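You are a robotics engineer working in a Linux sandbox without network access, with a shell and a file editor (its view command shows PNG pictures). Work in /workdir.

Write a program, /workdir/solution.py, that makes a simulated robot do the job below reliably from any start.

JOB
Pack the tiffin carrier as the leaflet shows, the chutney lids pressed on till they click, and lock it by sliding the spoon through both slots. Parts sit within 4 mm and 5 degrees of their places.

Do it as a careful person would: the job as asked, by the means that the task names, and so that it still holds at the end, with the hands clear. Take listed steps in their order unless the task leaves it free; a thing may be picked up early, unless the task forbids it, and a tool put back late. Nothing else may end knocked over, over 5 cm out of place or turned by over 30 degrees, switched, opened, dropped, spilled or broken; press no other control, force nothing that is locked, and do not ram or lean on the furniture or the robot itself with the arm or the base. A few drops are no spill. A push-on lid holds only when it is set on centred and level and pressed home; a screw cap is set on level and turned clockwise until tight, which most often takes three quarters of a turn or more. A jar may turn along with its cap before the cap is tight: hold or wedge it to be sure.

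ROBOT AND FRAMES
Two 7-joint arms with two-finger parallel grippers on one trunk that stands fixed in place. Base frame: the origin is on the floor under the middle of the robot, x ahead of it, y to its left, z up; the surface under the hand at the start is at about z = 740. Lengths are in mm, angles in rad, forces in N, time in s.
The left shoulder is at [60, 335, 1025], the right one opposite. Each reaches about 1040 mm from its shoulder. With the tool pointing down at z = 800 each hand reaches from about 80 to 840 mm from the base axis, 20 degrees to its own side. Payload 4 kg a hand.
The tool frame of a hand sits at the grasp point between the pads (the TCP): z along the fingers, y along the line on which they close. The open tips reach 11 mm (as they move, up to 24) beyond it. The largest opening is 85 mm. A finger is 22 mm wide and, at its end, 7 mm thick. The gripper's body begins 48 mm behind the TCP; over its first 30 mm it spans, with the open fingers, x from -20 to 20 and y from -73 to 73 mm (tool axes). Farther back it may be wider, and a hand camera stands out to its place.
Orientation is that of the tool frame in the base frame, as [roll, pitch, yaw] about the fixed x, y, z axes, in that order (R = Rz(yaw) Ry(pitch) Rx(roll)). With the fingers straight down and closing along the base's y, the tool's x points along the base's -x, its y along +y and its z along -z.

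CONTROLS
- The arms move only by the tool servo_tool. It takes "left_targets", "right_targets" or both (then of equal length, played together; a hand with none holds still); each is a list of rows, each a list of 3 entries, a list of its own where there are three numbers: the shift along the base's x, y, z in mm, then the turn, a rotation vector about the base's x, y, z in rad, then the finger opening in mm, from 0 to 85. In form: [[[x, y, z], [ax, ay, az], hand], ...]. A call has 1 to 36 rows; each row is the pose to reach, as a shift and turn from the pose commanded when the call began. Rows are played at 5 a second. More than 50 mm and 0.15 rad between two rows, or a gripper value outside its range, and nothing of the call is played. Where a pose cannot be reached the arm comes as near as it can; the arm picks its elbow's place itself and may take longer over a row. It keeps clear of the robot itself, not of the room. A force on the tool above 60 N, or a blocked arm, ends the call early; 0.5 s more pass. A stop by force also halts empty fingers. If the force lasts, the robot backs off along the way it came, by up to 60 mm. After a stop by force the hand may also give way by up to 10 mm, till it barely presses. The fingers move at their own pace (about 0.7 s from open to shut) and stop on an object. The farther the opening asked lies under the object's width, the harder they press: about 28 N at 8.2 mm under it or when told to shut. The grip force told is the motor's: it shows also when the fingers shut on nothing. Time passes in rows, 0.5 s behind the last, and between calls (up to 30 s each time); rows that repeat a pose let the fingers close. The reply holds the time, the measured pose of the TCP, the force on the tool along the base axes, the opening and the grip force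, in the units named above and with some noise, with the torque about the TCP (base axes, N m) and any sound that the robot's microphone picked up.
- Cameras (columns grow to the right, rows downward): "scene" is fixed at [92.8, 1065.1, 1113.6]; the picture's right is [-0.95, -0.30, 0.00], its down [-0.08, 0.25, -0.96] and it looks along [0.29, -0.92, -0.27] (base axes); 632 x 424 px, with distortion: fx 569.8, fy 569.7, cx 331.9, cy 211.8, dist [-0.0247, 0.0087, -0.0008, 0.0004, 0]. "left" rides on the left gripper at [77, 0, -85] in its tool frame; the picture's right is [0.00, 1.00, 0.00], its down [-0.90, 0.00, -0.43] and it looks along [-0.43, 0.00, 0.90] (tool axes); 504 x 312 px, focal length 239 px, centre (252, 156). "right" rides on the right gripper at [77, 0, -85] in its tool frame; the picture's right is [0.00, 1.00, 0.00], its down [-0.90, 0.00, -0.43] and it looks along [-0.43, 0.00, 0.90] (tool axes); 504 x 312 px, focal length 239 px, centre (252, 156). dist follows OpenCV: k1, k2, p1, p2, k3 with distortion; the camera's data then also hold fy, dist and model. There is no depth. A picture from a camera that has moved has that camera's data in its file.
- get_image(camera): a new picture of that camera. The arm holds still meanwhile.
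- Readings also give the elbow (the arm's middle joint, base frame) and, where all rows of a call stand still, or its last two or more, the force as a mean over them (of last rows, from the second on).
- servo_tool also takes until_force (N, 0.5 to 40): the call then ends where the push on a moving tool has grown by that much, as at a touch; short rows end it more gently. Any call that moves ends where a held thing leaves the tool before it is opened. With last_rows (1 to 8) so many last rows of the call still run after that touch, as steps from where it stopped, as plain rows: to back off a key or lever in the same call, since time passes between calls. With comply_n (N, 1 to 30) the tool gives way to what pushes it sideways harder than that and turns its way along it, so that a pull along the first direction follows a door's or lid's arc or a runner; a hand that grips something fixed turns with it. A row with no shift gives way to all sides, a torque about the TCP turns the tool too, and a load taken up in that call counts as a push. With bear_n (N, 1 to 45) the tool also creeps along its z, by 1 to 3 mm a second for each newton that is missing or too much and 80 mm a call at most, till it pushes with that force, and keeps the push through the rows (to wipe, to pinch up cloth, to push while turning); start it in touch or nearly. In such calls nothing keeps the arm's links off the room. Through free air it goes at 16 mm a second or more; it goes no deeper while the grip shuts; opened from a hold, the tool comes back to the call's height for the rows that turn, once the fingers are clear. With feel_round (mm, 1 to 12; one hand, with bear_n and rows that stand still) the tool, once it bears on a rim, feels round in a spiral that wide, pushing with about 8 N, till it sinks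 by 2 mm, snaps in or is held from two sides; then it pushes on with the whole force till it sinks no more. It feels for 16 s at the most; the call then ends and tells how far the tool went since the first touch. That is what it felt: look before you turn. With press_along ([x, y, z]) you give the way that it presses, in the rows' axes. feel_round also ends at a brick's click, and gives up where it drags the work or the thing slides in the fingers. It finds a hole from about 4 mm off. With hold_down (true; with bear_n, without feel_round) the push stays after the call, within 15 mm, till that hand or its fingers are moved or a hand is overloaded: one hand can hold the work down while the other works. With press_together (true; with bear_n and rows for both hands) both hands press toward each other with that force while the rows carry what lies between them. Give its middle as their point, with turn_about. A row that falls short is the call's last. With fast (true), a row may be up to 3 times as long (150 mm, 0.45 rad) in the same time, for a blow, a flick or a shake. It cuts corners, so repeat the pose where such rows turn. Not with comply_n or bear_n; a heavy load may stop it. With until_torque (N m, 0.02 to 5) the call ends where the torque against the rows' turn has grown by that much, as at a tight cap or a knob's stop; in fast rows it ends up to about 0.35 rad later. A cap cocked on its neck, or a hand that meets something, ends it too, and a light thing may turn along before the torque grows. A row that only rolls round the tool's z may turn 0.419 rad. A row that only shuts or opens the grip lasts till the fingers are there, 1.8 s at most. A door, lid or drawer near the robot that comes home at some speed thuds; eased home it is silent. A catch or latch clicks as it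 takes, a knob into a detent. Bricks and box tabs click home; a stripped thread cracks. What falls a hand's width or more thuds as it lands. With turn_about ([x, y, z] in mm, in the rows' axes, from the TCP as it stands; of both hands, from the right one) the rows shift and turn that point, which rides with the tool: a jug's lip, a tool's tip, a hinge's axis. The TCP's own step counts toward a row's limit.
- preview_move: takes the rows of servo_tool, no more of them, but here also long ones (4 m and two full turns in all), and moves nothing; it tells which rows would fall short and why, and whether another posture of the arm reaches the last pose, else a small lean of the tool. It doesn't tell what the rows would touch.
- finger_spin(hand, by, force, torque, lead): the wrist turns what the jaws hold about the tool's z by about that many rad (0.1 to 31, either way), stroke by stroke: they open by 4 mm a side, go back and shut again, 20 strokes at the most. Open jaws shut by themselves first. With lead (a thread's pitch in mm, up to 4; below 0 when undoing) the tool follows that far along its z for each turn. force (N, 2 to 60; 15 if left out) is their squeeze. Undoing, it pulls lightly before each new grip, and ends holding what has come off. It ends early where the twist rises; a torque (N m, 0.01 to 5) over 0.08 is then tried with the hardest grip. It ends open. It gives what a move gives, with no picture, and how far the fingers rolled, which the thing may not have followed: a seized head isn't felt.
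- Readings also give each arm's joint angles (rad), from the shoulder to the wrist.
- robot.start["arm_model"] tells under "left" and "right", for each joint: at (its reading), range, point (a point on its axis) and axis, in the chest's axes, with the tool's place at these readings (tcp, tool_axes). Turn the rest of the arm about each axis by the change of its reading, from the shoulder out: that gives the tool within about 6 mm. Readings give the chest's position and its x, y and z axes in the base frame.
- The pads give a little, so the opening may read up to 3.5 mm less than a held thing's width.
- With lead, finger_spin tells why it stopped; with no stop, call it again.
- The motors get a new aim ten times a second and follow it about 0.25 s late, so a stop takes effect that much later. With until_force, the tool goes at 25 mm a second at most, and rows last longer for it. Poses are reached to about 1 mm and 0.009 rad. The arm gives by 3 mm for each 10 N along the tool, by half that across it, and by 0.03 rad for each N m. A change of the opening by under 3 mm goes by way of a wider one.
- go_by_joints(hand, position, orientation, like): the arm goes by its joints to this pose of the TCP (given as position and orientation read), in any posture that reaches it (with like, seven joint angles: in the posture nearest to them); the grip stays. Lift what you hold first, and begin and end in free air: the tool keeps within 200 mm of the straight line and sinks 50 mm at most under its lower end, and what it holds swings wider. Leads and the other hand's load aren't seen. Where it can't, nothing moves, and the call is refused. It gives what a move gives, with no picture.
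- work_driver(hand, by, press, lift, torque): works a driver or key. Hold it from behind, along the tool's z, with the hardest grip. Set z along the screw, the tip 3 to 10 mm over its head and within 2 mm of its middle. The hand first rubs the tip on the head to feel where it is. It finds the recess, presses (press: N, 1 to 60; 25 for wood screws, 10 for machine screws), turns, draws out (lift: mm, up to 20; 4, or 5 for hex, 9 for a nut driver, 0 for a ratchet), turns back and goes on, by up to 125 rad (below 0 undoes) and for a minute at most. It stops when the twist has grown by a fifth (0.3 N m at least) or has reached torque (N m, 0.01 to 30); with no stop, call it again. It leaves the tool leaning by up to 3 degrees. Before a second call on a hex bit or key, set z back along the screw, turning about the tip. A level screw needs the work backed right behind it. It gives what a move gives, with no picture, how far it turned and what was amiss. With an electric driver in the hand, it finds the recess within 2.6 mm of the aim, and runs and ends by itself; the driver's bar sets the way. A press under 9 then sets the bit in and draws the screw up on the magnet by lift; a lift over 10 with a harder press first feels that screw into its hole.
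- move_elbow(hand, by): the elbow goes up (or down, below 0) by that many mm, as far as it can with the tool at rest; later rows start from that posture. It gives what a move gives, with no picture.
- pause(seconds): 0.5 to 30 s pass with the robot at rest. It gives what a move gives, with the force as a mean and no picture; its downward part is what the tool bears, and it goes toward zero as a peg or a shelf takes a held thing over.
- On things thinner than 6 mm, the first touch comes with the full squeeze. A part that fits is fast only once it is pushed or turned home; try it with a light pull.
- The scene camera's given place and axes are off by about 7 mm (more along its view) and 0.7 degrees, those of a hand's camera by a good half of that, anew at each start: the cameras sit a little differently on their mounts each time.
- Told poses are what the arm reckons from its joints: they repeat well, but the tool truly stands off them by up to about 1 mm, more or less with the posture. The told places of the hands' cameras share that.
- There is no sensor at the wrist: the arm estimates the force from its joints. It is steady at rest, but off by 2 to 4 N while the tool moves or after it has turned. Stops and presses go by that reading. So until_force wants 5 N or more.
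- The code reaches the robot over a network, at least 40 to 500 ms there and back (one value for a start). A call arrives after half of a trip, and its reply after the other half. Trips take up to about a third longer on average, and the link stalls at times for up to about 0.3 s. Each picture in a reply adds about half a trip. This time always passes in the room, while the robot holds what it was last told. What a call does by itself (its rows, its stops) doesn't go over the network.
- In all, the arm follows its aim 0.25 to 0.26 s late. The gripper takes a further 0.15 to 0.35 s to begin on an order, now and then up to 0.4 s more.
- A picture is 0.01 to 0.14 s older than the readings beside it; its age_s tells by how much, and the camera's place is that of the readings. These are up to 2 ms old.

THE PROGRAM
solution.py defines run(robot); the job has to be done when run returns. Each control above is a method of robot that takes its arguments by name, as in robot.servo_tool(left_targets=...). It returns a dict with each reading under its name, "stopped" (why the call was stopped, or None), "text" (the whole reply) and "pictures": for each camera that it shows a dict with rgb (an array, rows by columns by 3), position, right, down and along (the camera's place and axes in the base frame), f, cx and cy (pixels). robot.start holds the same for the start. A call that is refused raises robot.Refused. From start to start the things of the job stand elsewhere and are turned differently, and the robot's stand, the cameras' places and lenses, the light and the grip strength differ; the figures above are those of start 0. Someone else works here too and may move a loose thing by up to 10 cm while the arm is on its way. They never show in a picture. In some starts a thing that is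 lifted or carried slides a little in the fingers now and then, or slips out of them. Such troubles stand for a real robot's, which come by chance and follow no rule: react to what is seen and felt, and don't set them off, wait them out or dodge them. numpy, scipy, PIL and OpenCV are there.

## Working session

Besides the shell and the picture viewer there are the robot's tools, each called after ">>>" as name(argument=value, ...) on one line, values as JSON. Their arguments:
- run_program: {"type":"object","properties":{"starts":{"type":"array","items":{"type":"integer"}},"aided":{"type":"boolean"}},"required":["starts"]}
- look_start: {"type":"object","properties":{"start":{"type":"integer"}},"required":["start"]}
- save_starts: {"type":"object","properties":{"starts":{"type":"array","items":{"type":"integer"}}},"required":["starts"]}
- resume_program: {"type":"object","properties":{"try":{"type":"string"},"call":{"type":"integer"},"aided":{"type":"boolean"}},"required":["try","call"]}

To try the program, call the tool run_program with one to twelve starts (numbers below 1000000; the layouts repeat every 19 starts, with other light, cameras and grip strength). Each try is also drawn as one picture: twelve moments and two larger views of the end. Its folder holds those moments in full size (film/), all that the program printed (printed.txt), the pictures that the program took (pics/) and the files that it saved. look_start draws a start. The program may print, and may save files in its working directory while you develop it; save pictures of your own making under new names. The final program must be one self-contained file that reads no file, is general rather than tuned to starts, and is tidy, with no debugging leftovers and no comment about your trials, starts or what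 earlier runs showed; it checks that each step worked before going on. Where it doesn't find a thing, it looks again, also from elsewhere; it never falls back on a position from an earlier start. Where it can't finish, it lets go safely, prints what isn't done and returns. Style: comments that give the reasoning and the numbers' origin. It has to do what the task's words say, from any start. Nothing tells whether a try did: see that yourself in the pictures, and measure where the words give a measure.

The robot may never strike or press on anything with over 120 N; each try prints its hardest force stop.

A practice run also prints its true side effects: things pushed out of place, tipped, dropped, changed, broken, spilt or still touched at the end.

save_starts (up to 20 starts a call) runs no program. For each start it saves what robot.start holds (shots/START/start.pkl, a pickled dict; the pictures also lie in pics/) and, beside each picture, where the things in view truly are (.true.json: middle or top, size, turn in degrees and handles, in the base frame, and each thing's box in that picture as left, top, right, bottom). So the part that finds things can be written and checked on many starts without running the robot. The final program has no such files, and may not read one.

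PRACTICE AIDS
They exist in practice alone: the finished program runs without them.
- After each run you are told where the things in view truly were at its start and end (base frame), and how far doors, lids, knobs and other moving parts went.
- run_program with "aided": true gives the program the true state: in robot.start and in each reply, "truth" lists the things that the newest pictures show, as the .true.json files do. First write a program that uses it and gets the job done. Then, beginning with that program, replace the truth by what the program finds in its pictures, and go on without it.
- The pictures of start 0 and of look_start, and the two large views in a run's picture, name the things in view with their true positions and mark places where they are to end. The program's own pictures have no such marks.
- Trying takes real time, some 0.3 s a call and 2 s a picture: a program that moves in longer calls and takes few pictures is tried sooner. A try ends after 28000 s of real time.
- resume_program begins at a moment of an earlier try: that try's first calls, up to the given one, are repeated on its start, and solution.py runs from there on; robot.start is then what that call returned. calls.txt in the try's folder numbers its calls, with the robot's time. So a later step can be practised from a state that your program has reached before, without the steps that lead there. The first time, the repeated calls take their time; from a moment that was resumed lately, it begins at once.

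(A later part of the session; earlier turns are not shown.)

```bash
cd /workdir && wc -l src/* && cat src/a_head.py src/d_arm.py
```

```text
   106 src/a_head.py
    55 src/b_shapes.py
   205 src/c_view.py
   220 src/d_arm.py
   104 src/e_calibrate.py
   130 src/f_steel.py
    49 src/g_colour.py
   203 src/h_parts.py
   203 src/i_bench.py
   131 src/j_plan.py
   262 src/k_hands.py
   124 src/k_threader.py
   289 src/l_job.py
  2081 total
"""Pack the tiffin carrier as its leaflet shows and lock it with the spoon.

Lengths are in mm, angles in rad, forces in N.
"""
import copy
import functools
import itertools
from collections import Counter, namedtuple

import cv2
import numpy as np
from scipy.ndimage import maximum_filter1d
from scipy.optimize import least_squares
from scipy.spatial.transform import Rotation, Slerp

X, Y, Z = np.eye(3)
DEG = np.pi / 180
TABLE = 740.0


class Trouble(Exception):
    """A step did not go as planned; the caller looks again and retries."""


class Slipped(Trouble):
    """The held part has left the fingers."""


# ---------------------------------------------------------------- poses

def turn(vector):
    return Rotation.from_rotvec(vector).as_matrix()


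def turn_vector(matrix):
    return Rotation.from_matrix(matrix).as_rotvec()


def unit(v):
    return v / (np.linalg.norm(v, axis=-1, keepdims=True) + 1e-12)


def heading(v):
    return np.arctan2(v[1], v[0])


def level(angle):
    """The level unit vector with this heading."""
    return np.array([np.cos(angle), np.sin(angle), 0.0])


def shifts_round(way):
    return [way * X, -way * X, way * Y, -way * Y]


def wrap(angle, period=2 * np.pi):
    return (angle + period / 2) % period - period / 2


def apart(a, b):
    """Distance as seen from above."""
    return np.linalg.norm((np.asarray(a) - b)[..., :2], axis=-1)


class Pose:
    """A rigid transform. `a @ b` composes poses, `a @ points` maps points."""

    def __init__(self, p=(0, 0, 0), R=np.eye(3)):
        self.p, self.R = np.array(p, float), np.array(R, float)

    @staticmethod
    def flat(p, yaw=0.0, dip=0.0):
        return Pose(p, turn(Z * yaw) @ turn(Y * dip))

    def __matmul__(self, other):
        if isinstance(other, Pose):
            return Pose(self @ other.p, self.R @ other.R)
        return np.asarray(other, float) @ self.R.T + self.p

    def __add__(self, shift):
        return Pose(self.p + shift, self.R)

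    def at_height(self, z):
        return Pose([*self.p[:2], z], self.R)

    def nudged(self, step):
        """Shifted by step[:3] and turned by step[3:], both in its own axes."""
        return self @ Pose(step[:3], turn(step[3:]))

    @property
    def inv(self):
        return Pose(-self.p @ self.R, self.R.T)

    @property
    def yaw(self):
        return heading(self.R[:, 0])

    @property
    def dip(self):
        return -np.arcsin(self.R[2, 0])

    @property
    def tilt(self):
        return np.arccos(min(1.0, abs(self.R[2, 2])))


# ---------------------------------------------------------------- arms

FAST = 220.0  # mm/s through free air
GRIP_STEP = 3.1  # a smaller change of the opening would go by way of a wider one
FINGERS_DOWN = np.diag([-1.0, 1.0, -1.0])
UPPER_ARM, FOREARM, WRIST_TO_TCP = 421.0, 314.0, 309.5  # from the arm model
RIGHT_SHOULDER = np.array([60.0, -335.0, 1025.0])
MAST = np.array([-66.0, 0.0, 0.0])  # the pole between the arms, 60 thick


def hand_pose(p, yaw, pitch=0.0, roll=0.0):
    """Fingers down, the camera looking along `yaw`. Pitch swings the tips that way,
    roll swings them along the line on which they close."""
    return Pose(p, turn(Z * yaw) @ turn(-Y * pitch) @ turn(X * roll) @ FINGERS_DOWN)


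def aimed(eye, point):
    """The hand poses that put the camera at `eye`, looking at a point."""
    along = unit(point - eye)
    swing = Pose(R=turn(unit(np.cross(-Z, along)) * np.arccos(-along[2])))
    hands = [swing @ hand_pose((0, 0, 0), yaw, -CAMERA_TILT) for yaw in angles(180, 15)[1:]]
    return [hand + (eye - hand @ MOUNT.p) for hand in hands]


def lean_and_yaw(pose):
    """Split a tool orientation into a yaw and a lean (a level turn vector) after it."""
    fingers = pose.R[:, 2]
    lean = unit(np.cross(-Z, fingers)) * np.arccos(np.clip(-fingers[2], -1, 1))
    return lean, heading(-(turn(-lean) @ pose.R)[:, 0])


def pace(path, speed, turn_speed=0.65):
    """A path as rows 0.2 s apart, easing in and out. A row may span 50 mm and 0.15 rad."""
    places, turns = np.array([pose.p for pose in path]), Rotation.from_matrix([pose.R for pose in path])
    steps = np.maximum(np.linalg.norm(np.diff(places, axis=0), axis=1) / speed,
                       (turns[1:] * turns[:-1].inv()).magnitude() / turn_speed)
    times = np.r_[0, (steps + 1e-6).cumsum()]
    shares = []
    while sum(shares) < times[-1] * 5:  # each call of 36 rows begins and ends at rest
        count = int(np.clip(np.ceil(times[-1] * 5 - sum(shares)) + 2, 3, 36))
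        shares += [min(1, (min(row, count - 1 - row) + 0.5) / 2) for row in range(count)]
    at = np.minimum(np.cumsum(shares) / sum(shares), 1) * times[-1]
    return [Pose([np.interp(t, times, column) for column in places.T], R)
            for t, R in zip(at, Slerp(times, turns)(at).as_matrix())]


class Arm:
    def __init__(self, robot, side):
        self.robot, self.side = robot, side
        self.sign = 1 if side == "left" else -1
        self.shoulder = RIGHT_SHOULDER * [1, -self.sign, 1]
        self.mount = MOUNT
        self.home = hand_pose([380, 520 * self.sign, 1130], np.pi + 0.5 * self.sign)
        self.grip = 85.0
        self.strength = None
        self.bias = np.zeros(6)
        self.load = self.held = None  # the part in the fingers, and its pose in tool axes
        self.sounds = ""
        self.take_in(robot.start)

    def take_in(self, reply):
        self.reply = reply
        self.sounds += str(reply.get("heard") or "")
        self.read()

    def read(self):
        reply = self.reply
        orientation = Rotation.from_euler("xyz", reply[self.side + "_orientation"]).as_matrix()
        self.pose = Pose(reply[self.side + "_position"] + self.bias[:3], turn(self.bias[3:]) @ orientation)
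        self.opening = reply[self.side + "_grip_width"]
        self.squeeze = reply[self.side + "_gripper_force"]
        self.joints = np.array(reply[self.side + "_joint angles"])

    def is_at(self, pose):
        miss = pose.inv @ self.pose
        return np.linalg.norm(miss.p) < 5 and np.linalg.norm(turn_vector(miss.R)) < 0.04

    def is_holding(self):
        return self.squeeze > 2 and self.opening > 2

    def unload(self):
        """Note that the load is left where the hand has it now, and return it."""
        part = self.load
        part.pose = self.pose @ self.held
        self.load = self.held = None
        return part

    def wrist(self, pose):
        return pose.p - WRIST_TO_TCP * pose.R[:, 2] - self.shoulder

    def posture(self, pose):
        """Joint angles for a pose, with the elbow straight above the shoulder-wrist line."""
        wrist = self.wrist(pose)
        span, bearing = np.linalg.norm(wrist), heading(wrist)
        elbow = np.arccos(np.clip((span ** 2 - UPPER_ARM ** 2 - FOREARM ** 2) / (2 * UPPER_ARM * FOREARM), -1, 1))
        shoulder = np.arccos(wrist[2] / span) - heading(UPPER_ARM * X + FOREARM * level(elbow))
        forearm = turn(Z * bearing) @ turn(Y * (shoulder + elbow))
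        local = forearm.T @ pose.R
        twist, bend = heading(local[:, 2]), np.arccos(np.clip(local[2, 2], -1, 1))
        if abs(twist) > np.pi / 2:
            twist, bend = wrap(twist + np.pi), -bend
        roll = heading((turn(-Y * bend) @ turn(-Z * twist) @ local)[:, 0])
        return np.array([-self.sign * bearing, shoulder, 0, elbow, self.sign * twist, bend,
                         self.sign * wrap(roll + np.pi)])

    def reaches(self, pose, margin=1.0):
        """Whether the joints stay well inside their ranges (2.53, 2.04 and 3.05 rad)."""
        q = self.posture(pose)
        return (0.3 * margin < q[3] < 2.53 - 0.07 * margin and abs(q[5]) < 2.04 - 0.12 * margin
                and abs(q[6] + q[4] * np.cos(q[5])) < 3.05 - 0.3 * margin
                and apart(self.wrist(pose) + self.shoulder, MAST) > 105)

    def winding(self, pose):
        """The yaw, counted so that it never passes the wrist's dead angle, where the camera
        looks away from the shoulder."""
        bearing = heading(self.wrist(pose))
        return bearing + (lean_and_yaw(pose)[1] - bearing) % (2 * np.pi)

    def between(self, start, goal, level_load=False):
        """Closely spaced poses on a straight way. With a level load the lean turns with the hand."""
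        first, last = lean_and_yaw(start)[0], lean_and_yaw(goal)[0]
        yaw, swing = self.winding(start), self.winding(goal) - self.winding(start)
        count = 2 + int(max(np.linalg.norm(goal.p - start.p) / 15, (np.linalg.norm(last - first) + abs(swing)) / 0.1))
        poses = []
        for s in np.linspace(0, 1, count):
            lean = (turn(Z * level_load * swing * s) @ first * (1 - s)
                    + turn(Z * level_load * swing * (s - 1)) @ last * s)
            poses.append(Pose(start.p + s * (goal.p - start.p), turn(lean)) @ hand_pose((0, 0, 0), yaw + s * swing))
        return poses

    def servo(self, poses, **options):
        """Play poses as rows. Returns why the call was stopped, or None."""
        rows = [[(pose.p - self.pose.p).tolist(), turn_vector(pose.R @ self.pose.R.T).tolist(), float(self.grip)]
                for pose in poses]
        self.take_in(self.robot.servo_tool(**{self.side + "_targets": rows}, **options))
        if self.load and (not self.is_holding() or "left the tool" in (self.reply["stopped"] or "")):
            raise Slipped(f"the {self.unload().name} slipped out of the fingers")
        return self.reply["stopped"]

    def follow(self, path, speed):
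        """Go through free air; anything that keeps the hand from its goal is Trouble."""
        poses = pace(path, speed)
        for first in range(0, len(poses), 36):
            leg = poses[first:first + 36]
            stopped = self.servo(leg)
            # Rows count from the commanded pose, which after a touch is not the measured one.
            if not stopped and not self.is_at(leg[-1]):
                self.settle()
                stopped = self.servo(pace([self.pose, leg[-1]], 60)[:36])
            if stopped or not self.is_at(leg[-1]):
                raise Trouble(f"the {self.side} hand did not get there: {stopped or 'it fell short'}")

    def move(self, goal, speed=100.0):
        self.follow(self.between(self.pose, goal), speed)

    def feel_to(self, goal, force=7.0, near=2.0):
        """Go gently till the hand gets there or meets something. Returns the way that is left.

        The force is off by up to 4 N on the move, so a stop counts only when it comes twice
        at one place, or `near` the goal.
        """
        stop = np.inf
        while True:
            poses = pace([self.pose, goal], 24.0)
            stopped = self.servo(poses[:36], until_force=force)
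            left = np.linalg.norm(goal.p - self.pose.p)
            if left < near or left > stop - 1.5 or not stopped and len(poses) <= 36:
                return left
            stop = left

        self.grip = np.clip(opening, 0, 85)
        self.servo([self.pose])

    def test_strength(self):
        self.set_grip(0)
        self.settle()
        self.strength = self.squeeze
        self.set_grip(85)

    def close_on(self, width, force):
        """Close on a thing with about this force; the full strength comes 8.2 mm under its width.

        The last steps are as short as the gripper takes them, so that the pads don't strike it.
        """
        goal = width - 8.2 * force / self.strength
        for opening in (goal + 2 * GRIP_STEP, goal + GRIP_STEP):
            if 0 < opening < self.grip - 3:
                self.set_grip(opening)
        self.set_grip(goal)
        if self.squeeze < force / 3:
            self.set_grip(goal - GRIP_STEP)

    def unwind(self, pose):
        """Go by the joints to the plain elbow-up posture that `posture` assumes."""
        self.take_in(self.robot.go_by_joints(
            hand=self.side, position=pose.p.tolist(), like=self.posture(pose).tolist(),
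            orientation=Rotation.from_matrix(pose.R).as_euler("xyz").tolist()))

    def raise_elbow(self):
        """Over many moves the elbow wanders to the side, where `reaches` no longer holds."""
        if abs(self.joints[2]) > 0.5:
            self.take_in(self.robot.move_elbow(hand=self.side, by=200))

    def settle(self):
        self.take_in(self.robot.pause(seconds=0.5))

    def look(self):
        """A picture at rest: the hand still drifts by about 1 mm as a move ends.

        The camera's told place is steadier than the TCP reading and differs from it by
        about 1 mm, so the readings are brought to agree with it.
        """
        self.settle()
        view = View(self.robot.get_image(camera=self.side)["pictures"][self.side], self.opening, self.mount)
        self.bias += 0.3 * np.r_[view.tool.p - self.pose.p, turn_vector(view.tool.R @ self.pose.R.T)]
        self.read()
        return view
```

```bash
cd /workdir && cat src/k_hands.py src/l_job.py
```

```text
# ---------------------------------------------------------------- looking, taking, putting

class Hands:
    """The two arms at the bench. One works at a time while the other waits to the side."""

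    def __init__(self, robot, bench):
        self.bench = bench
        self.left, self.right = self.arms = Arm(robot, "left"), Arm(robot, "right")
        self.arm = self.left

    def survey(self, shift):
        """Find everything on the table, from viewpoints that are moved by `shift`."""
        views = []
        if self.bench.trays:
            for arm in sorted(self.arms, key=lambda arm: arm is not self.arm):
                self.use(arm)
                self.travel(Pose([400, 200 * arm.sign, 1080], arm.home.R))
                arm.set_grip(85)
                views += self.overview(arm, shift)
        self.bench.note_all(views or self.get_ready(shift))

    def get_ready(self, shift):
        """Calibrate both cameras on the leaflet and find what stands fixed. Returns the overview."""
        for arm in self.arms:
            arm.follow([arm.pose, arm.pose.at_height(arm.home.p[2])], 150)
            arm.test_strength()
        for arm in self.arms:
            arm.unwind(arm.home)
        sheet, leaning, downward = None, [], []
        for arm, place, bearing in ((self.right, (500, -10, 1080), 32), (self.left, (480, 220, 1080), -15)):
            self.arm = arm
            lean = Pose(place + 2 * shift * Y, turn(np.cross(-Z, level(bearing * DEG)) * 42 * DEG))
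            views = []
            for yaw in (45, 135, 225, 315):
                arm.move(lean @ hand_pose((0, 0, 0), (bearing + yaw) * DEG), FAST)
                views.append(arm.look())
            overview = self.overview(arm, shift)
            arm.unwind(arm.home)
            arm.mount, sheet = calibrate(views + overview, sheet or find_leaflet(views))
            leaning, downward = leaning + views, downward + overview
        self.bench.note_leaflet(leaning + downward, sheet)
        self.bench.note_trays(downward)
        return downward

    def overview(self, arm, shift):
        """Three pictures from 440 mm up that cover this arm's half of the table."""
        views = []
        stations = ((130, 1), (440, 1), (280, 0)) if arm is self.left else ((-40, 1), (-320, 1), (-170, 0))
        for y, straight_down in stations:
            hand = hand_pose((0, 0, 0), np.pi, -CAMERA_TILT * straight_down)
            arm.move(hand + ([475 + shift, y + shift, 1180] - hand @ MOUNT.p), FAST)
            views.append(arm.look())
        return views

    def use(self, arm):
        if arm is not self.arm:
            self.park(self.arm)
            self.arm = arm

    def park(self, arm):
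        self.travel(arm.home, arm=arm)
        if abs(arm.joints[2]) > 0.6:  # the elbow has wandered to the side
            arm.unwind(arm.home)

    def lift_needed(self, arm, hand, heights, opening):
        """How much higher the hand must be to clear all things by 20 mm, and to keep the
        wrist 265 mm from the shoulder, which is as close as the elbow lets it come."""
        points = hand_points(opening)
        if arm.load:
            points = np.concatenate([points, arm.held @ arm.load.surface])
        points = hand @ points
        wrist = arm.wrist(hand)
        folded = np.sqrt(265 ** 2 - apart(wrist, 0) ** 2) - wrist[2] if apart(wrist, 0) < 265 else 0
        return max(0, folded, (heights(points) + 20 - points[:, 2]).max())

    def travel(self, goal, descend=True, arm=None):
        """Rise, cross over as low as is safe, and come straight down to the goal."""
        arm = arm or self.arm
        heights = self.bench.heights(arm.load, berth=140)
        way = arm.between(arm.pose, goal, level_load=bool(arm.load) and arm.load.turns != 1)
        zs = np.array([pose.p[2] + self.lift_needed(arm, pose, heights, arm.opening) for pose in way])
        zs = maximum_filter1d(zs, 3, mode="nearest")
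        zs = np.minimum(np.maximum.accumulate(zs), np.maximum.accumulate(zs[::-1])[::-1])
        way = [Pose([*pose.p[:2], z], pose.R) for pose, z in zip(way, zs)]
        if zs[0] > arm.pose.p[2] + 3:
            arm.move(way[0])
        arm.follow([arm.pose] + way, FAST)
        arm.raise_elbow()
        if descend and zs[-1] > goal.p[2] + 1:
            arm.move(goal)

    def viewpoint(self, arms, stations, obstacles=None):
        """The handiest arm and hand pose among these (cost, hand pose) pairs."""
        heights = self.bench.heights(more=obstacles)
        choices = [(cost + abs(arm.winding(hand) - arm.winding(arm.pose)) + 4 * (arm is not self.arm)
                    + abs(apart(arm.wrist(hand), 0) - 450) / 100 + 6 * hand.tilt, arm, hand)
                   for arm in arms for cost, hand in stations]
        for _, arm, hand in sorted(choices, key=lambda choice: choice[0]):
            if (arm.reaches(hand, 1.8) and arm.reaches(hand.at_height(max(hand.p[2], 1030)), 1.5)
                    and not self.lift_needed(arm, hand, heights, 85.0)):
                return arm, hand
        raise Trouble("neither hand can look there")

    def look_at(self, point, eyes):
        """A picture of a point from one of these (cost, camera place) pairs."""
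        arm, hand = self.viewpoint(self.arms, [(cost, hand) for cost, eye in eyes for hand in aimed(eye, point)])
        self.use(arm)
        self.travel(hand + 30 * Z, descend=False)
        arm.grip = 85.0
        arm.move(hand)
        arm.set_grip(85)
        return arm.look()

    def look_down(self, point, height):
        """A picture from above a point, as nearly straight above as an arm gets."""
        shifts = [0 * Z] + [50 * level(angle) for angle in angles(180, 60)[1:]]
        return self.look_at(point, [(apart(shift, 0) / 25 + lift / 30, point + shift + (height + lift) * Z)
                                    for shift in shifts for lift in (0, 70, 150)])

    def inspect(self, part):
        """Look closely at a loose part."""
        view = self.look_down(part.pose.p + part.top * Z, 200 + part.radius)
        pose, score = part.sight([view], Pose.flat(part.pose.p, part.pose.yaw), 10, np.pi if part.tint else 0.15)
        if part.turns == 2:
            pose, score = part.sight_leaning(view, pose, score)
        if score < part.least_score:
            raise Trouble(f"the {part.name} is not where it was")
        part.pose = self.inspect_egg(part, view, pose) if part in self.bench.eggs else pose

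    def inspect_egg(self, egg, above, pose):
        """A second look, from the side, tells which end is pointed and how far it dips."""
        def sighting(flip, dip):
            found, score = egg.sight([above], Pose.flat(pose.p, pose.yaw + flip, dip), 4, 0.1)
            guess = search_edges(beside, egg.model, found, 6, 2)[0]
            return found, score + egg.refine(beside, guess, [3, 3, 3, 0.001, 0.001, 0.001])[1]

        eyes = [(abs(skew) * 10 + way / 30, pose.p + way * (level(pose.yaw + side + skew) + Z))
                for side in angles(90, 180) for skew in angles(40, 20) for way in (130, 200)]
        beside = [self.look_at(pose.p, eyes).tinted(egg.tint)]
        return max((sighting(flip, dip) for flip in (0, np.pi) for dip in EGG_DIPS), key=score_of)[0]

    def hover(self, plan, pose, opening):
        """Bring the hand above its grip on a part at this pose, and look from there."""
        self.use(plan.arm)
        self.travel(pose @ plan.take + HOVER * Z, descend=False)
        self.arm.set_grip(opening)
        self.arm.move(pose @ plan.take + HOVER * Z, 80)
        return self.arm.look()

    def take(self, part, plan):
        """Grip a part and lift it clear."""
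        arm, width = plan.arm, plan.grip.width
        room = clearance(part.pose @ plan.take, width + 5, self.bench.obstacles(part))
        part.failed_grips = part.failed_grips + [plan.grip]  # until the part is up
        view = self.hover(plan, part.pose, width + 5 + np.clip(1.5 * (room - 2), 0, 12))
        pose, score = part.sight([view], part.pose, 6, 0.0)
        if score < part.least_score:
            raise Trouble(f"the {part.name} is not where it was")
        part.pose = Pose(pose.p, turn(Z * wrap(pose.yaw - part.pose.yaw) / 2) @ part.pose.R)
        if arm.feel_to(part.pose @ plan.take) > 3:
            raise Trouble(f"the fingers met something above the {part.name}")
        arm.close_on(width, part.squeeze)
        if not arm.is_holding() or abs(arm.opening - width) > 5:
            raise Trouble(f"the fingers did not close on the {part.name}")
        # The pads centre the part between them; in the other two directions the hand's miss remains.
        miss = (arm.pose.inv @ part.pose.p - plan.take.inv.p) * [1, 0, 1]
        arm.load, arm.held = part, plan.take.inv + miss
        arm.move(arm.pose + HOVER * Z, 60)
        part.failed_grips.pop()

    def check_load(self):
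        """See how the part sits in the fingers now; it may have slid. Returns the view past it."""
        arm, part = self.arm, self.arm.load
        view = arm.look()
        pose, score = part.sight_held(view, view.tool @ arm.held)
        if score < 0.12:
            raise Trouble(f"the {part.name} has shifted in the fingers")
        arm.held = view.tool.inv @ pose
        return view.past(pose @ part.surface)

    def look_past_load(self, hand):
        """See the stack from near this hand pose, from where the load hides little of it.
        The two arms' reckonings differ by up to 4 mm, so the one that carries has to look."""
        arm, top = self.arm, self.bench.top
        view = self.check_load()
        rim = top.pose @ ring(UPRIGHT_OUT, top.top * (top is not self.bench.frame))[:, 0]

        def shown(shift):
            view.camera = (hand + shift) @ arm.mount
            return arm.reaches(hand + shift) + view.sees(rim).mean() - apart(view.camera.p, top.pose.p) / 400

        self.travel(hand + max((x * X + y * Y for x in range(-180, 181, 20) for y in range(-180, 181, 20)), key=shown))
        self.bench.note_stack([self.check_load()])

    def lower(self, hand_there, near, shifts):
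        """Lower the load to within `near` of its seat. If it catches on an edge, lift it, see how
        it sits in the fingers now, and try it a little to the side."""
        arm = self.arm
        for tries, shift in enumerate([0 * Z, *shifts]):
            if tries:
                arm.move(arm.pose + 6 * Z, 30)
                self.check_load()
                arm.move((hand_there() + shift).at_height(arm.pose.p[2]), 30)
            left = arm.feel_to(hand_there() + shift, near=near)
            if left < near:
                return
        raise Trouble(f"the {arm.load.name} caught {left:.0f} mm above its seat")

    def let_go(self, wider):
        arm = self.arm
        if arm.load:
            arm.unload()
        arm.set_grip(arm.opening + wider)
        arm.move(arm.pose + HOVER * Z, 50)

    def set_down(self, pose):
        arm = self.arm
        self.travel(pose @ arm.held.inv + HOVER * Z)
        arm.feel_to(pose @ arm.held.inv, near=6)
        self.let_go(10)

    def nudge(self, part, plan):
        """Slide a part in the uppermost tin to where the plan has it: pinched lightly or, if it
        is a pakoda, pushed."""
        arm, bench = plan.arm, self.bench
        pinched = part not in bench.pakodas
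        opening = plan.grip.width + 7 * pinched
        place = bench.top.pose.inv @ plan.goal.at_height(part.pose.p[2])
        bench.note_stack([self.hover(plan, part.pose, opening)], 4)
        if arm.feel_to(bench.over_dividers(part.pose @ plan.take, plan.grip.width)) < 3.5:
            if pinched:
                arm.close_on(plan.grip.width, part.squeeze)
            arm.feel_to(bench.over_dividers(bench.top.pose @ place @ plan.take, plan.grip.width))
            arm.set_grip(opening)
        arm.move(arm.pose + HOVER * Z, 50)

    def get_clear(self):
        """After trouble: set a held part back where it came from, and draw the hand up."""
        arm = self.arm
        arm.settle()
        if arm.load and arm.is_holding():
            self.set_down(arm.load.pose)
            return
        arm.load = arm.held = None
        if arm.is_holding():
            arm.set_grip(arm.opening + 7)
        arm.servo(pace([arm.pose, arm.pose.at_height(min(arm.pose.p[2] + HOVER, arm.home.p[2]))], 50))
        if not arm.reaches(arm.pose, 0.3) or abs(arm.joints[4:]).max() > 2.8:  # a joint is at its end
            arm.servo(pace([arm.pose, arm.pose.at_height(arm.home.p[2])], 100))
            arm.unwind(arm.home)

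    def retire(self):
        """Leave off with the hands empty and clear. A part that can't be taken back is lowered
        till it stands on something."""
        try:
            self.get_clear()
        except Trouble:
            self.arm.feel_to(self.arm.pose.at_height(TABLE))
            self.let_go(10)
        self.park(self.arm)


# ---------------------------------------------------------------- the job

TRUE_ENOUGH = 2.2  # of the 4 mm allowed; the rest is left for the error of seeing and for settling


class Berth:
    """A place in a tin: the like parts that may go there, the poses that they may have there
    (in the tin's axes), and the one that is there now."""

    def __init__(self, parts, places):
        self.parts, self.places = parts, places
        self.part = None
        self.nudges = 0


class Packer:
    def __init__(self, robot):
        self.troubles = (Trouble, robot.Refused)
        self.bench = Bench()
        self.hands = Hands(robot, self.bench)

    def look_at_stack(self):
        view = self.hands.look_down(self.bench.frame.pose @ (UPRIGHT_TOP * Z), 140)
        self.bench.note_stack([view])
        return view

    def ways_in(self, part, grips, places):
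        """For each arm, the ways to put a part at one of these places on the stack's top."""
        top = self.bench.top
        finger_floor = top.pose.p[2] + top.finger_floor
        return {arm: ways_to_put(arm, part, grips, [top.pose @ place for place in places],
                                 self.bench.obstacles(part), finger_floor) for arm in self.hands.arms}

    def fetch(self, parts, places):
        """Take the handiest of like parts so that it can be put at one of these places.
        Returns it, and where to let go of it in the axes of the stack's top."""
        hands, bench = self.hands, self.bench
        seen = [part for part in parts if part in bench.loose and part.pose]
        if not seen:
            raise Trouble(f"no {parts[0].name} is to be seen")
        puts = self.ways_in(seen[0], seen[0].grips, places)
        part = min(seen, key=lambda part: best_transfer(part, part.pose, puts, bench.obstacles(part)).cost)
        for _ in range(3):
            hands.inspect(part)
            plan, direct = plan_move(bench, part, puts)
            hands.take(part, plan)
            if direct:
                return part, bench.top.pose.inv @ plan.goal
            hands.set_down(plan.goal)
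            part.pose = bench.resting(part, part.pose)
        raise Trouble(f"no grip on the {part.name} serves")

    def stack(self, part):
        """Set a tin or the lid into the frame, its lugs astride the uprights."""
        def hand_at(height, aside=0.0):
            return bench.frame.pose @ Pose((0, aside, height)) @ arm.held.inv

        hands, bench = self.hands, self.bench
        if part in bench.packed:
            return
        rise = FRAME_FLOOR if bench.top is bench.frame else STACK_PITCH
        seat = bench.top.pose.p[2] + rise - TABLE
        self.fetch([part], [Pose(rise * Z)])
        arm = hands.arm
        hands.look_past_load(hand_at(UPRIGHT_TOP + 30))
        # A tin's foot could catch on an upright's top or slot. So it comes down beside them and
        # goes in sideways, its foot below the slots and its lugs still above the tops.
        aside = 0 if part is bench.cover else min((-40, 40), key=lambda aside: (
            not arm.reaches(hand_at(UPRIGHT_TOP, aside)), -clearance(hand_at(178, aside), 10, bench.fixed, 60)))
        arm.move(hand_at(UPRIGHT_TOP + 30, aside))
        hands.check_load()
        arm.move(hand_at(178 if aside else UPRIGHT_TOP + 6, aside), 60)
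        arm.settle()
        if aside:
            hands.check_load()
            if arm.feel_to(hand_at(178)) > 3:
                raise Trouble(f"the {part.name} does not go in between the uprights")
        try:
            hands.lower(lambda: hand_at(seat - 4), 9, [bench.frame.pose.R @ shift for shift in shifts_round(2.0)])
            hands.check_load()
            there = arm.pose @ arm.held
            if abs(there.p[2] - TABLE - seat) > 4.5 or there.tilt > 4 * DEG:
                raise Trouble(f"the {part.name} is not down on its seat")
        except Slipped as trouble:  # the uprights guide it to its seat
            print(trouble)
        arm.load = None
        bench.note_packed(part)
        bench.top, part.pose = part, bench.frame.pose @ Pose(seat * Z)
        hands.let_go(12)

    def lower_in(self, parts, places):
        """Bring one of like parts down to one of these places in the uppermost tin, and return it."""
        def hand_there():
            hand = bench.top.pose @ place.at_height(places[0].p[2]) @ arm.held.inv
            return bench.over_dividers(hand, arm.opening)

        hands, bench = self.hands, self.bench
        part, place = self.fetch(parts, places)
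        arm = hands.arm
        hands.travel(hand_there() + HOVER * Z, descend=False)
        bench.note_stack([hands.check_load()])
        arm.move(hand_there().at_height(arm.pose.p[2]))
        arm.move(hand_there() + HOVER * Z, 70)
        bench.note_stack([hands.check_load()], 4)
        arm.move(hand_there() + (HOVER - 5) * Z)
        hands.lower(hand_there, 4, shifts_round(2.5))
        return part

    def take_stock(self, berths):
        """See which berths of the uppermost tin are filled, and how."""
        bench = self.bench
        view = self.look_at_stack().through(bench.top.pose @ ring(TIN_BORE, TIN_HEIGHT)[:, 0])
        for berth in berths:
            # A part that is missing on the table may have slipped into its berth.
            part = berth.part or next((part for part in berth.parts if not part.pose), None)
            if not part:
                continue
            place = bench.top.pose @ berth.places[0]
            guess, sweep = (Pose.flat(place.p, part.pose.yaw), 0.1) if berth.part else (place, np.pi)
            pose, score = part.sight([view], guess, 14, sweep)
            if score > 0.25 and part.colouring(view, pose) > 0.15:
                if not berth.part:
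                    bench.note_packed(part)
                # Its shaded side shows little colour, so the plain edges have the last word.
                slack = [2, 2, 0.2, 0.001, 0.001, 0.05]
                berth.part, part.pose = part, fit_edges([view], part.model, pose, slack, (1.5, 1.5))
            elif berth.part:
                bench.note_lost(part)
                berth.part = None
                raise Trouble(f"a {part.name} is not in its place")

    def true_up(self, berth):
        """Nudge a part that sits off its place, three times at most. Returns whether it did."""
        hands, bench, part = self.hands, self.bench, berth.part
        place = min((bench.top.pose @ place for place in berth.places),
                    key=lambda place: abs(wrap(place.yaw - part.pose.yaw)))
        miss = place.inv @ part.pose
        askew = part in bench.eggs and abs(miss.yaw) > 4 * DEG
        if berth.nudges == 3 or apart(miss.p, 0) < TRUE_ENOUGH and not askew:
            return False
        if part in bench.pakodas:
            plan = plan_shove(hands.arms, part, place, bench.obstacles(part))
        else:
            plan = best_transfer(part, part.pose, self.ways_in(part, part.nudges, berth.places), bench.obstacles(part))
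        berth.nudges += 1
        if plan.cost < np.inf:
            hands.nudge(part, plan)
        return plan.cost < np.inf

    def fill(self, berths):
        """Fill the uppermost tin, going by what is seen in it."""
        while True:
            self.take_stock(berths)
            if any(self.true_up(berth) for berth in berths if berth.part):
                continue
            berth = next((berth for berth in berths if not berth.part), None)
            if not berth:
                return
            berth.part, berth.nudges = self.lower_in(berth.parts, berth.places), 0
            self.bench.note_packed(berth.part)
            self.hands.let_go(7)

    def press_till_click(self):
        """Press, harder step by step, till a snap is heard; then ease off."""
        arm = self.hands.arm
        for force in (10, 18, 26):
            arm.servo([arm.pose] * 10, bear_n=force)
            clicked = "snap" in arm.sounds or "click" in arm.sounds
            if clicked:
                break
        arm.servo([arm.pose] * 10, bear_n=3)
        return clicked

    def close_pot(self, colour):
        """Set a pot's lid on and press it home; if it doesn't click, try it a little to the side."""
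        hands, bench = self.hands, self.bench
        cap, pot = bench.caps[colour], bench.pots[colour]
        if cap in bench.packed:
            return
        for arm in hands.arms:
            arm.sounds = ""
        self.lower_in([cap], [Pose(bench.top.pose.inv @ pot.pose.p + CAP_SEAT * Z)])
        arm = hands.arm
        first, shifts = arm.pose, shifts_round(2.0)
        while not self.press_till_click():
            if not shifts:
                raise Trouble(f"the {cap.name} did not click")
            there = first + shifts.pop()
            arm.follow([arm.pose, arm.pose + 10 * Z, there + 10 * Z], 30)
            arm.feel_to(there)
        bench.note_packed(cap)
        hands.let_go(7)

    def lock(self):
        """One hand slides the spoon through the slots while the other watches from the side."""
        hands, bench = self.hands, self.bench
        self.look_at_stack()
        if bench.spoon in bench.packed:
            return
        self.fetch([bench.spoon], [spoon_at(STATIONS[0]) + (TABLE - bench.top.pose.p[2]) * Z])
        arm = hands.arm
        hands.look_past_load(bench.frame.pose @ spoon_at(-UPRIGHT_OUT) @ arm.held.inv + 70 * Z)
        hands.travel(bench.frame.pose @ spoon_at(STATIONS[0]) @ arm.held.inv + 60 * Z)
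        threader = Threader(hands)
        try:
            threader.post_watch()
            threader.thread()
        finally:
            hands.park(threader.watcher)

    def push_home(self):
        """Take the spoon by its bowl and slide it the rest of the way."""
        hands, bench = self.hands, self.bench
        spoon, frame = bench.spoon, bench.frame
        for _ in range(4):
            view = hands.look_down(frame.pose @ (20, 0, UPRIGHT_TOP), 200)
            height = SLOT_Z - SLOT_HALF_HEIGHT + BAR_HALF_HEIGHT + bench.note_stack([view])
            guess = frame.pose @ Pose(frame.pose.inv @ spoon.pose.p * X + height * Z)
            spoon.pose, score = spoon.sight([view], guess, 20, 0.0)
            if score < spoon.least_score:
                raise Trouble("the spoon is not to be seen in the slots")
            tip = (frame.pose.inv @ spoon.pose @ (SPOON_TIP * X))[0]
            if abs(TIP_HOME - tip) < 1.5:
                return
            choices = [(arm, frame.pose @ spoon_at(tip) @ pinch(BOWL_X * X, BOWL_WIDTH, 12, yaw).hand)
                       for arm in hands.arms for yaw in (0, np.pi)]
            arm, hand = min(choices, key=lambda choice: (not choice[0].reaches(choice[1]), choice[0] is not hands.arm))
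            hands.use(arm)
            hands.travel(hand + HOVER * Z)
            arm.set_grip(BOWL_WIDTH + 14)
            arm.feel_to(hand)
            arm.close_on(BOWL_WIDTH, 14)
            arm.feel_to(arm.pose + frame.pose.R @ ((TIP_HOME - tip) * X))
            spoon.pose = frame.pose @ spoon_at(TIP_HOME)
            hands.let_go(14)
        raise Trouble("the spoon does not go home")

    def attempt(self, step, *arguments):
        """Do a step. After trouble, look at the whole table anew and go on from what is there;
        give up when it comes six times with no part packed in between."""
        failures = Counter()
        while True:
            try:
                if failures:
                    self.hands.get_clear()
                if failures or not self.bench.frame.pose:
                    self.hands.survey((0, 25, -25)[sum(failures.values()) % 3])
                return step(*arguments)
            except self.troubles as trouble:
                print(trouble)
                failures[len(self.bench.packed)] += 1
                if max(failures.values()) == 6:
                    raise

    def steps(self):
        """The leaflet's steps as (words, method, arguments), with its places in the tins' axes."""
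        bench = self.bench
        sectors = [[Pose.flat(43 * level(angle) + TIN_FLOOR * Z, angle + flip) for flip in (0, np.pi)]
                   for angle in np.array([30, 150, 210, 330, 90, 270]) * DEG]
        nests = [[Pose.flat((x, 0, TIN_FLOOR - bench.eggs[0].bottom), np.pi / 2)] for x in (-25, 25)]
        rings = {"green": [Pose((-32, 0, TIN_FLOOR))], "red": [Pose((32, 0, TIN_FLOOR))]}
        return [("red tin in the frame", self.stack, bench.tins["red"]),
                ("pakodas in it", self.fill, [Berth(bench.pakodas, places) for places in sectors]),
                ("yellow tin on it", self.stack, bench.tins["yellow"]),
                ("eggs in it", self.fill, [Berth(bench.eggs, places) for places in nests]),
                ("green tin on it", self.stack, bench.tins["green"]),
                ("chutney pots in it", self.fill, [Berth([bench.pots[colour]], rings[colour]) for colour in rings]),
                ("lid on the green pot", self.close_pot, "green"),
                ("lid on the red pot", self.close_pot, "red"),
                ("tiffin lid on top", self.stack, bench.cover),
                ("spoon through the slots", self.lock),
                ("spoon pushed home", self.push_home)]

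    def pack(self):
        steps = self.steps()
        try:
            while steps:
                self.attempt(*steps[0][1:])
                del steps[0]
        except self.troubles:
            print("Not done:", ", ".join(step[0] for step in steps))
        try:
            self.hands.retire()
        except self.troubles as trouble:
            print("The hands may not be clear:", trouble)


def run(robot):
    Packer(robot).pack()
```

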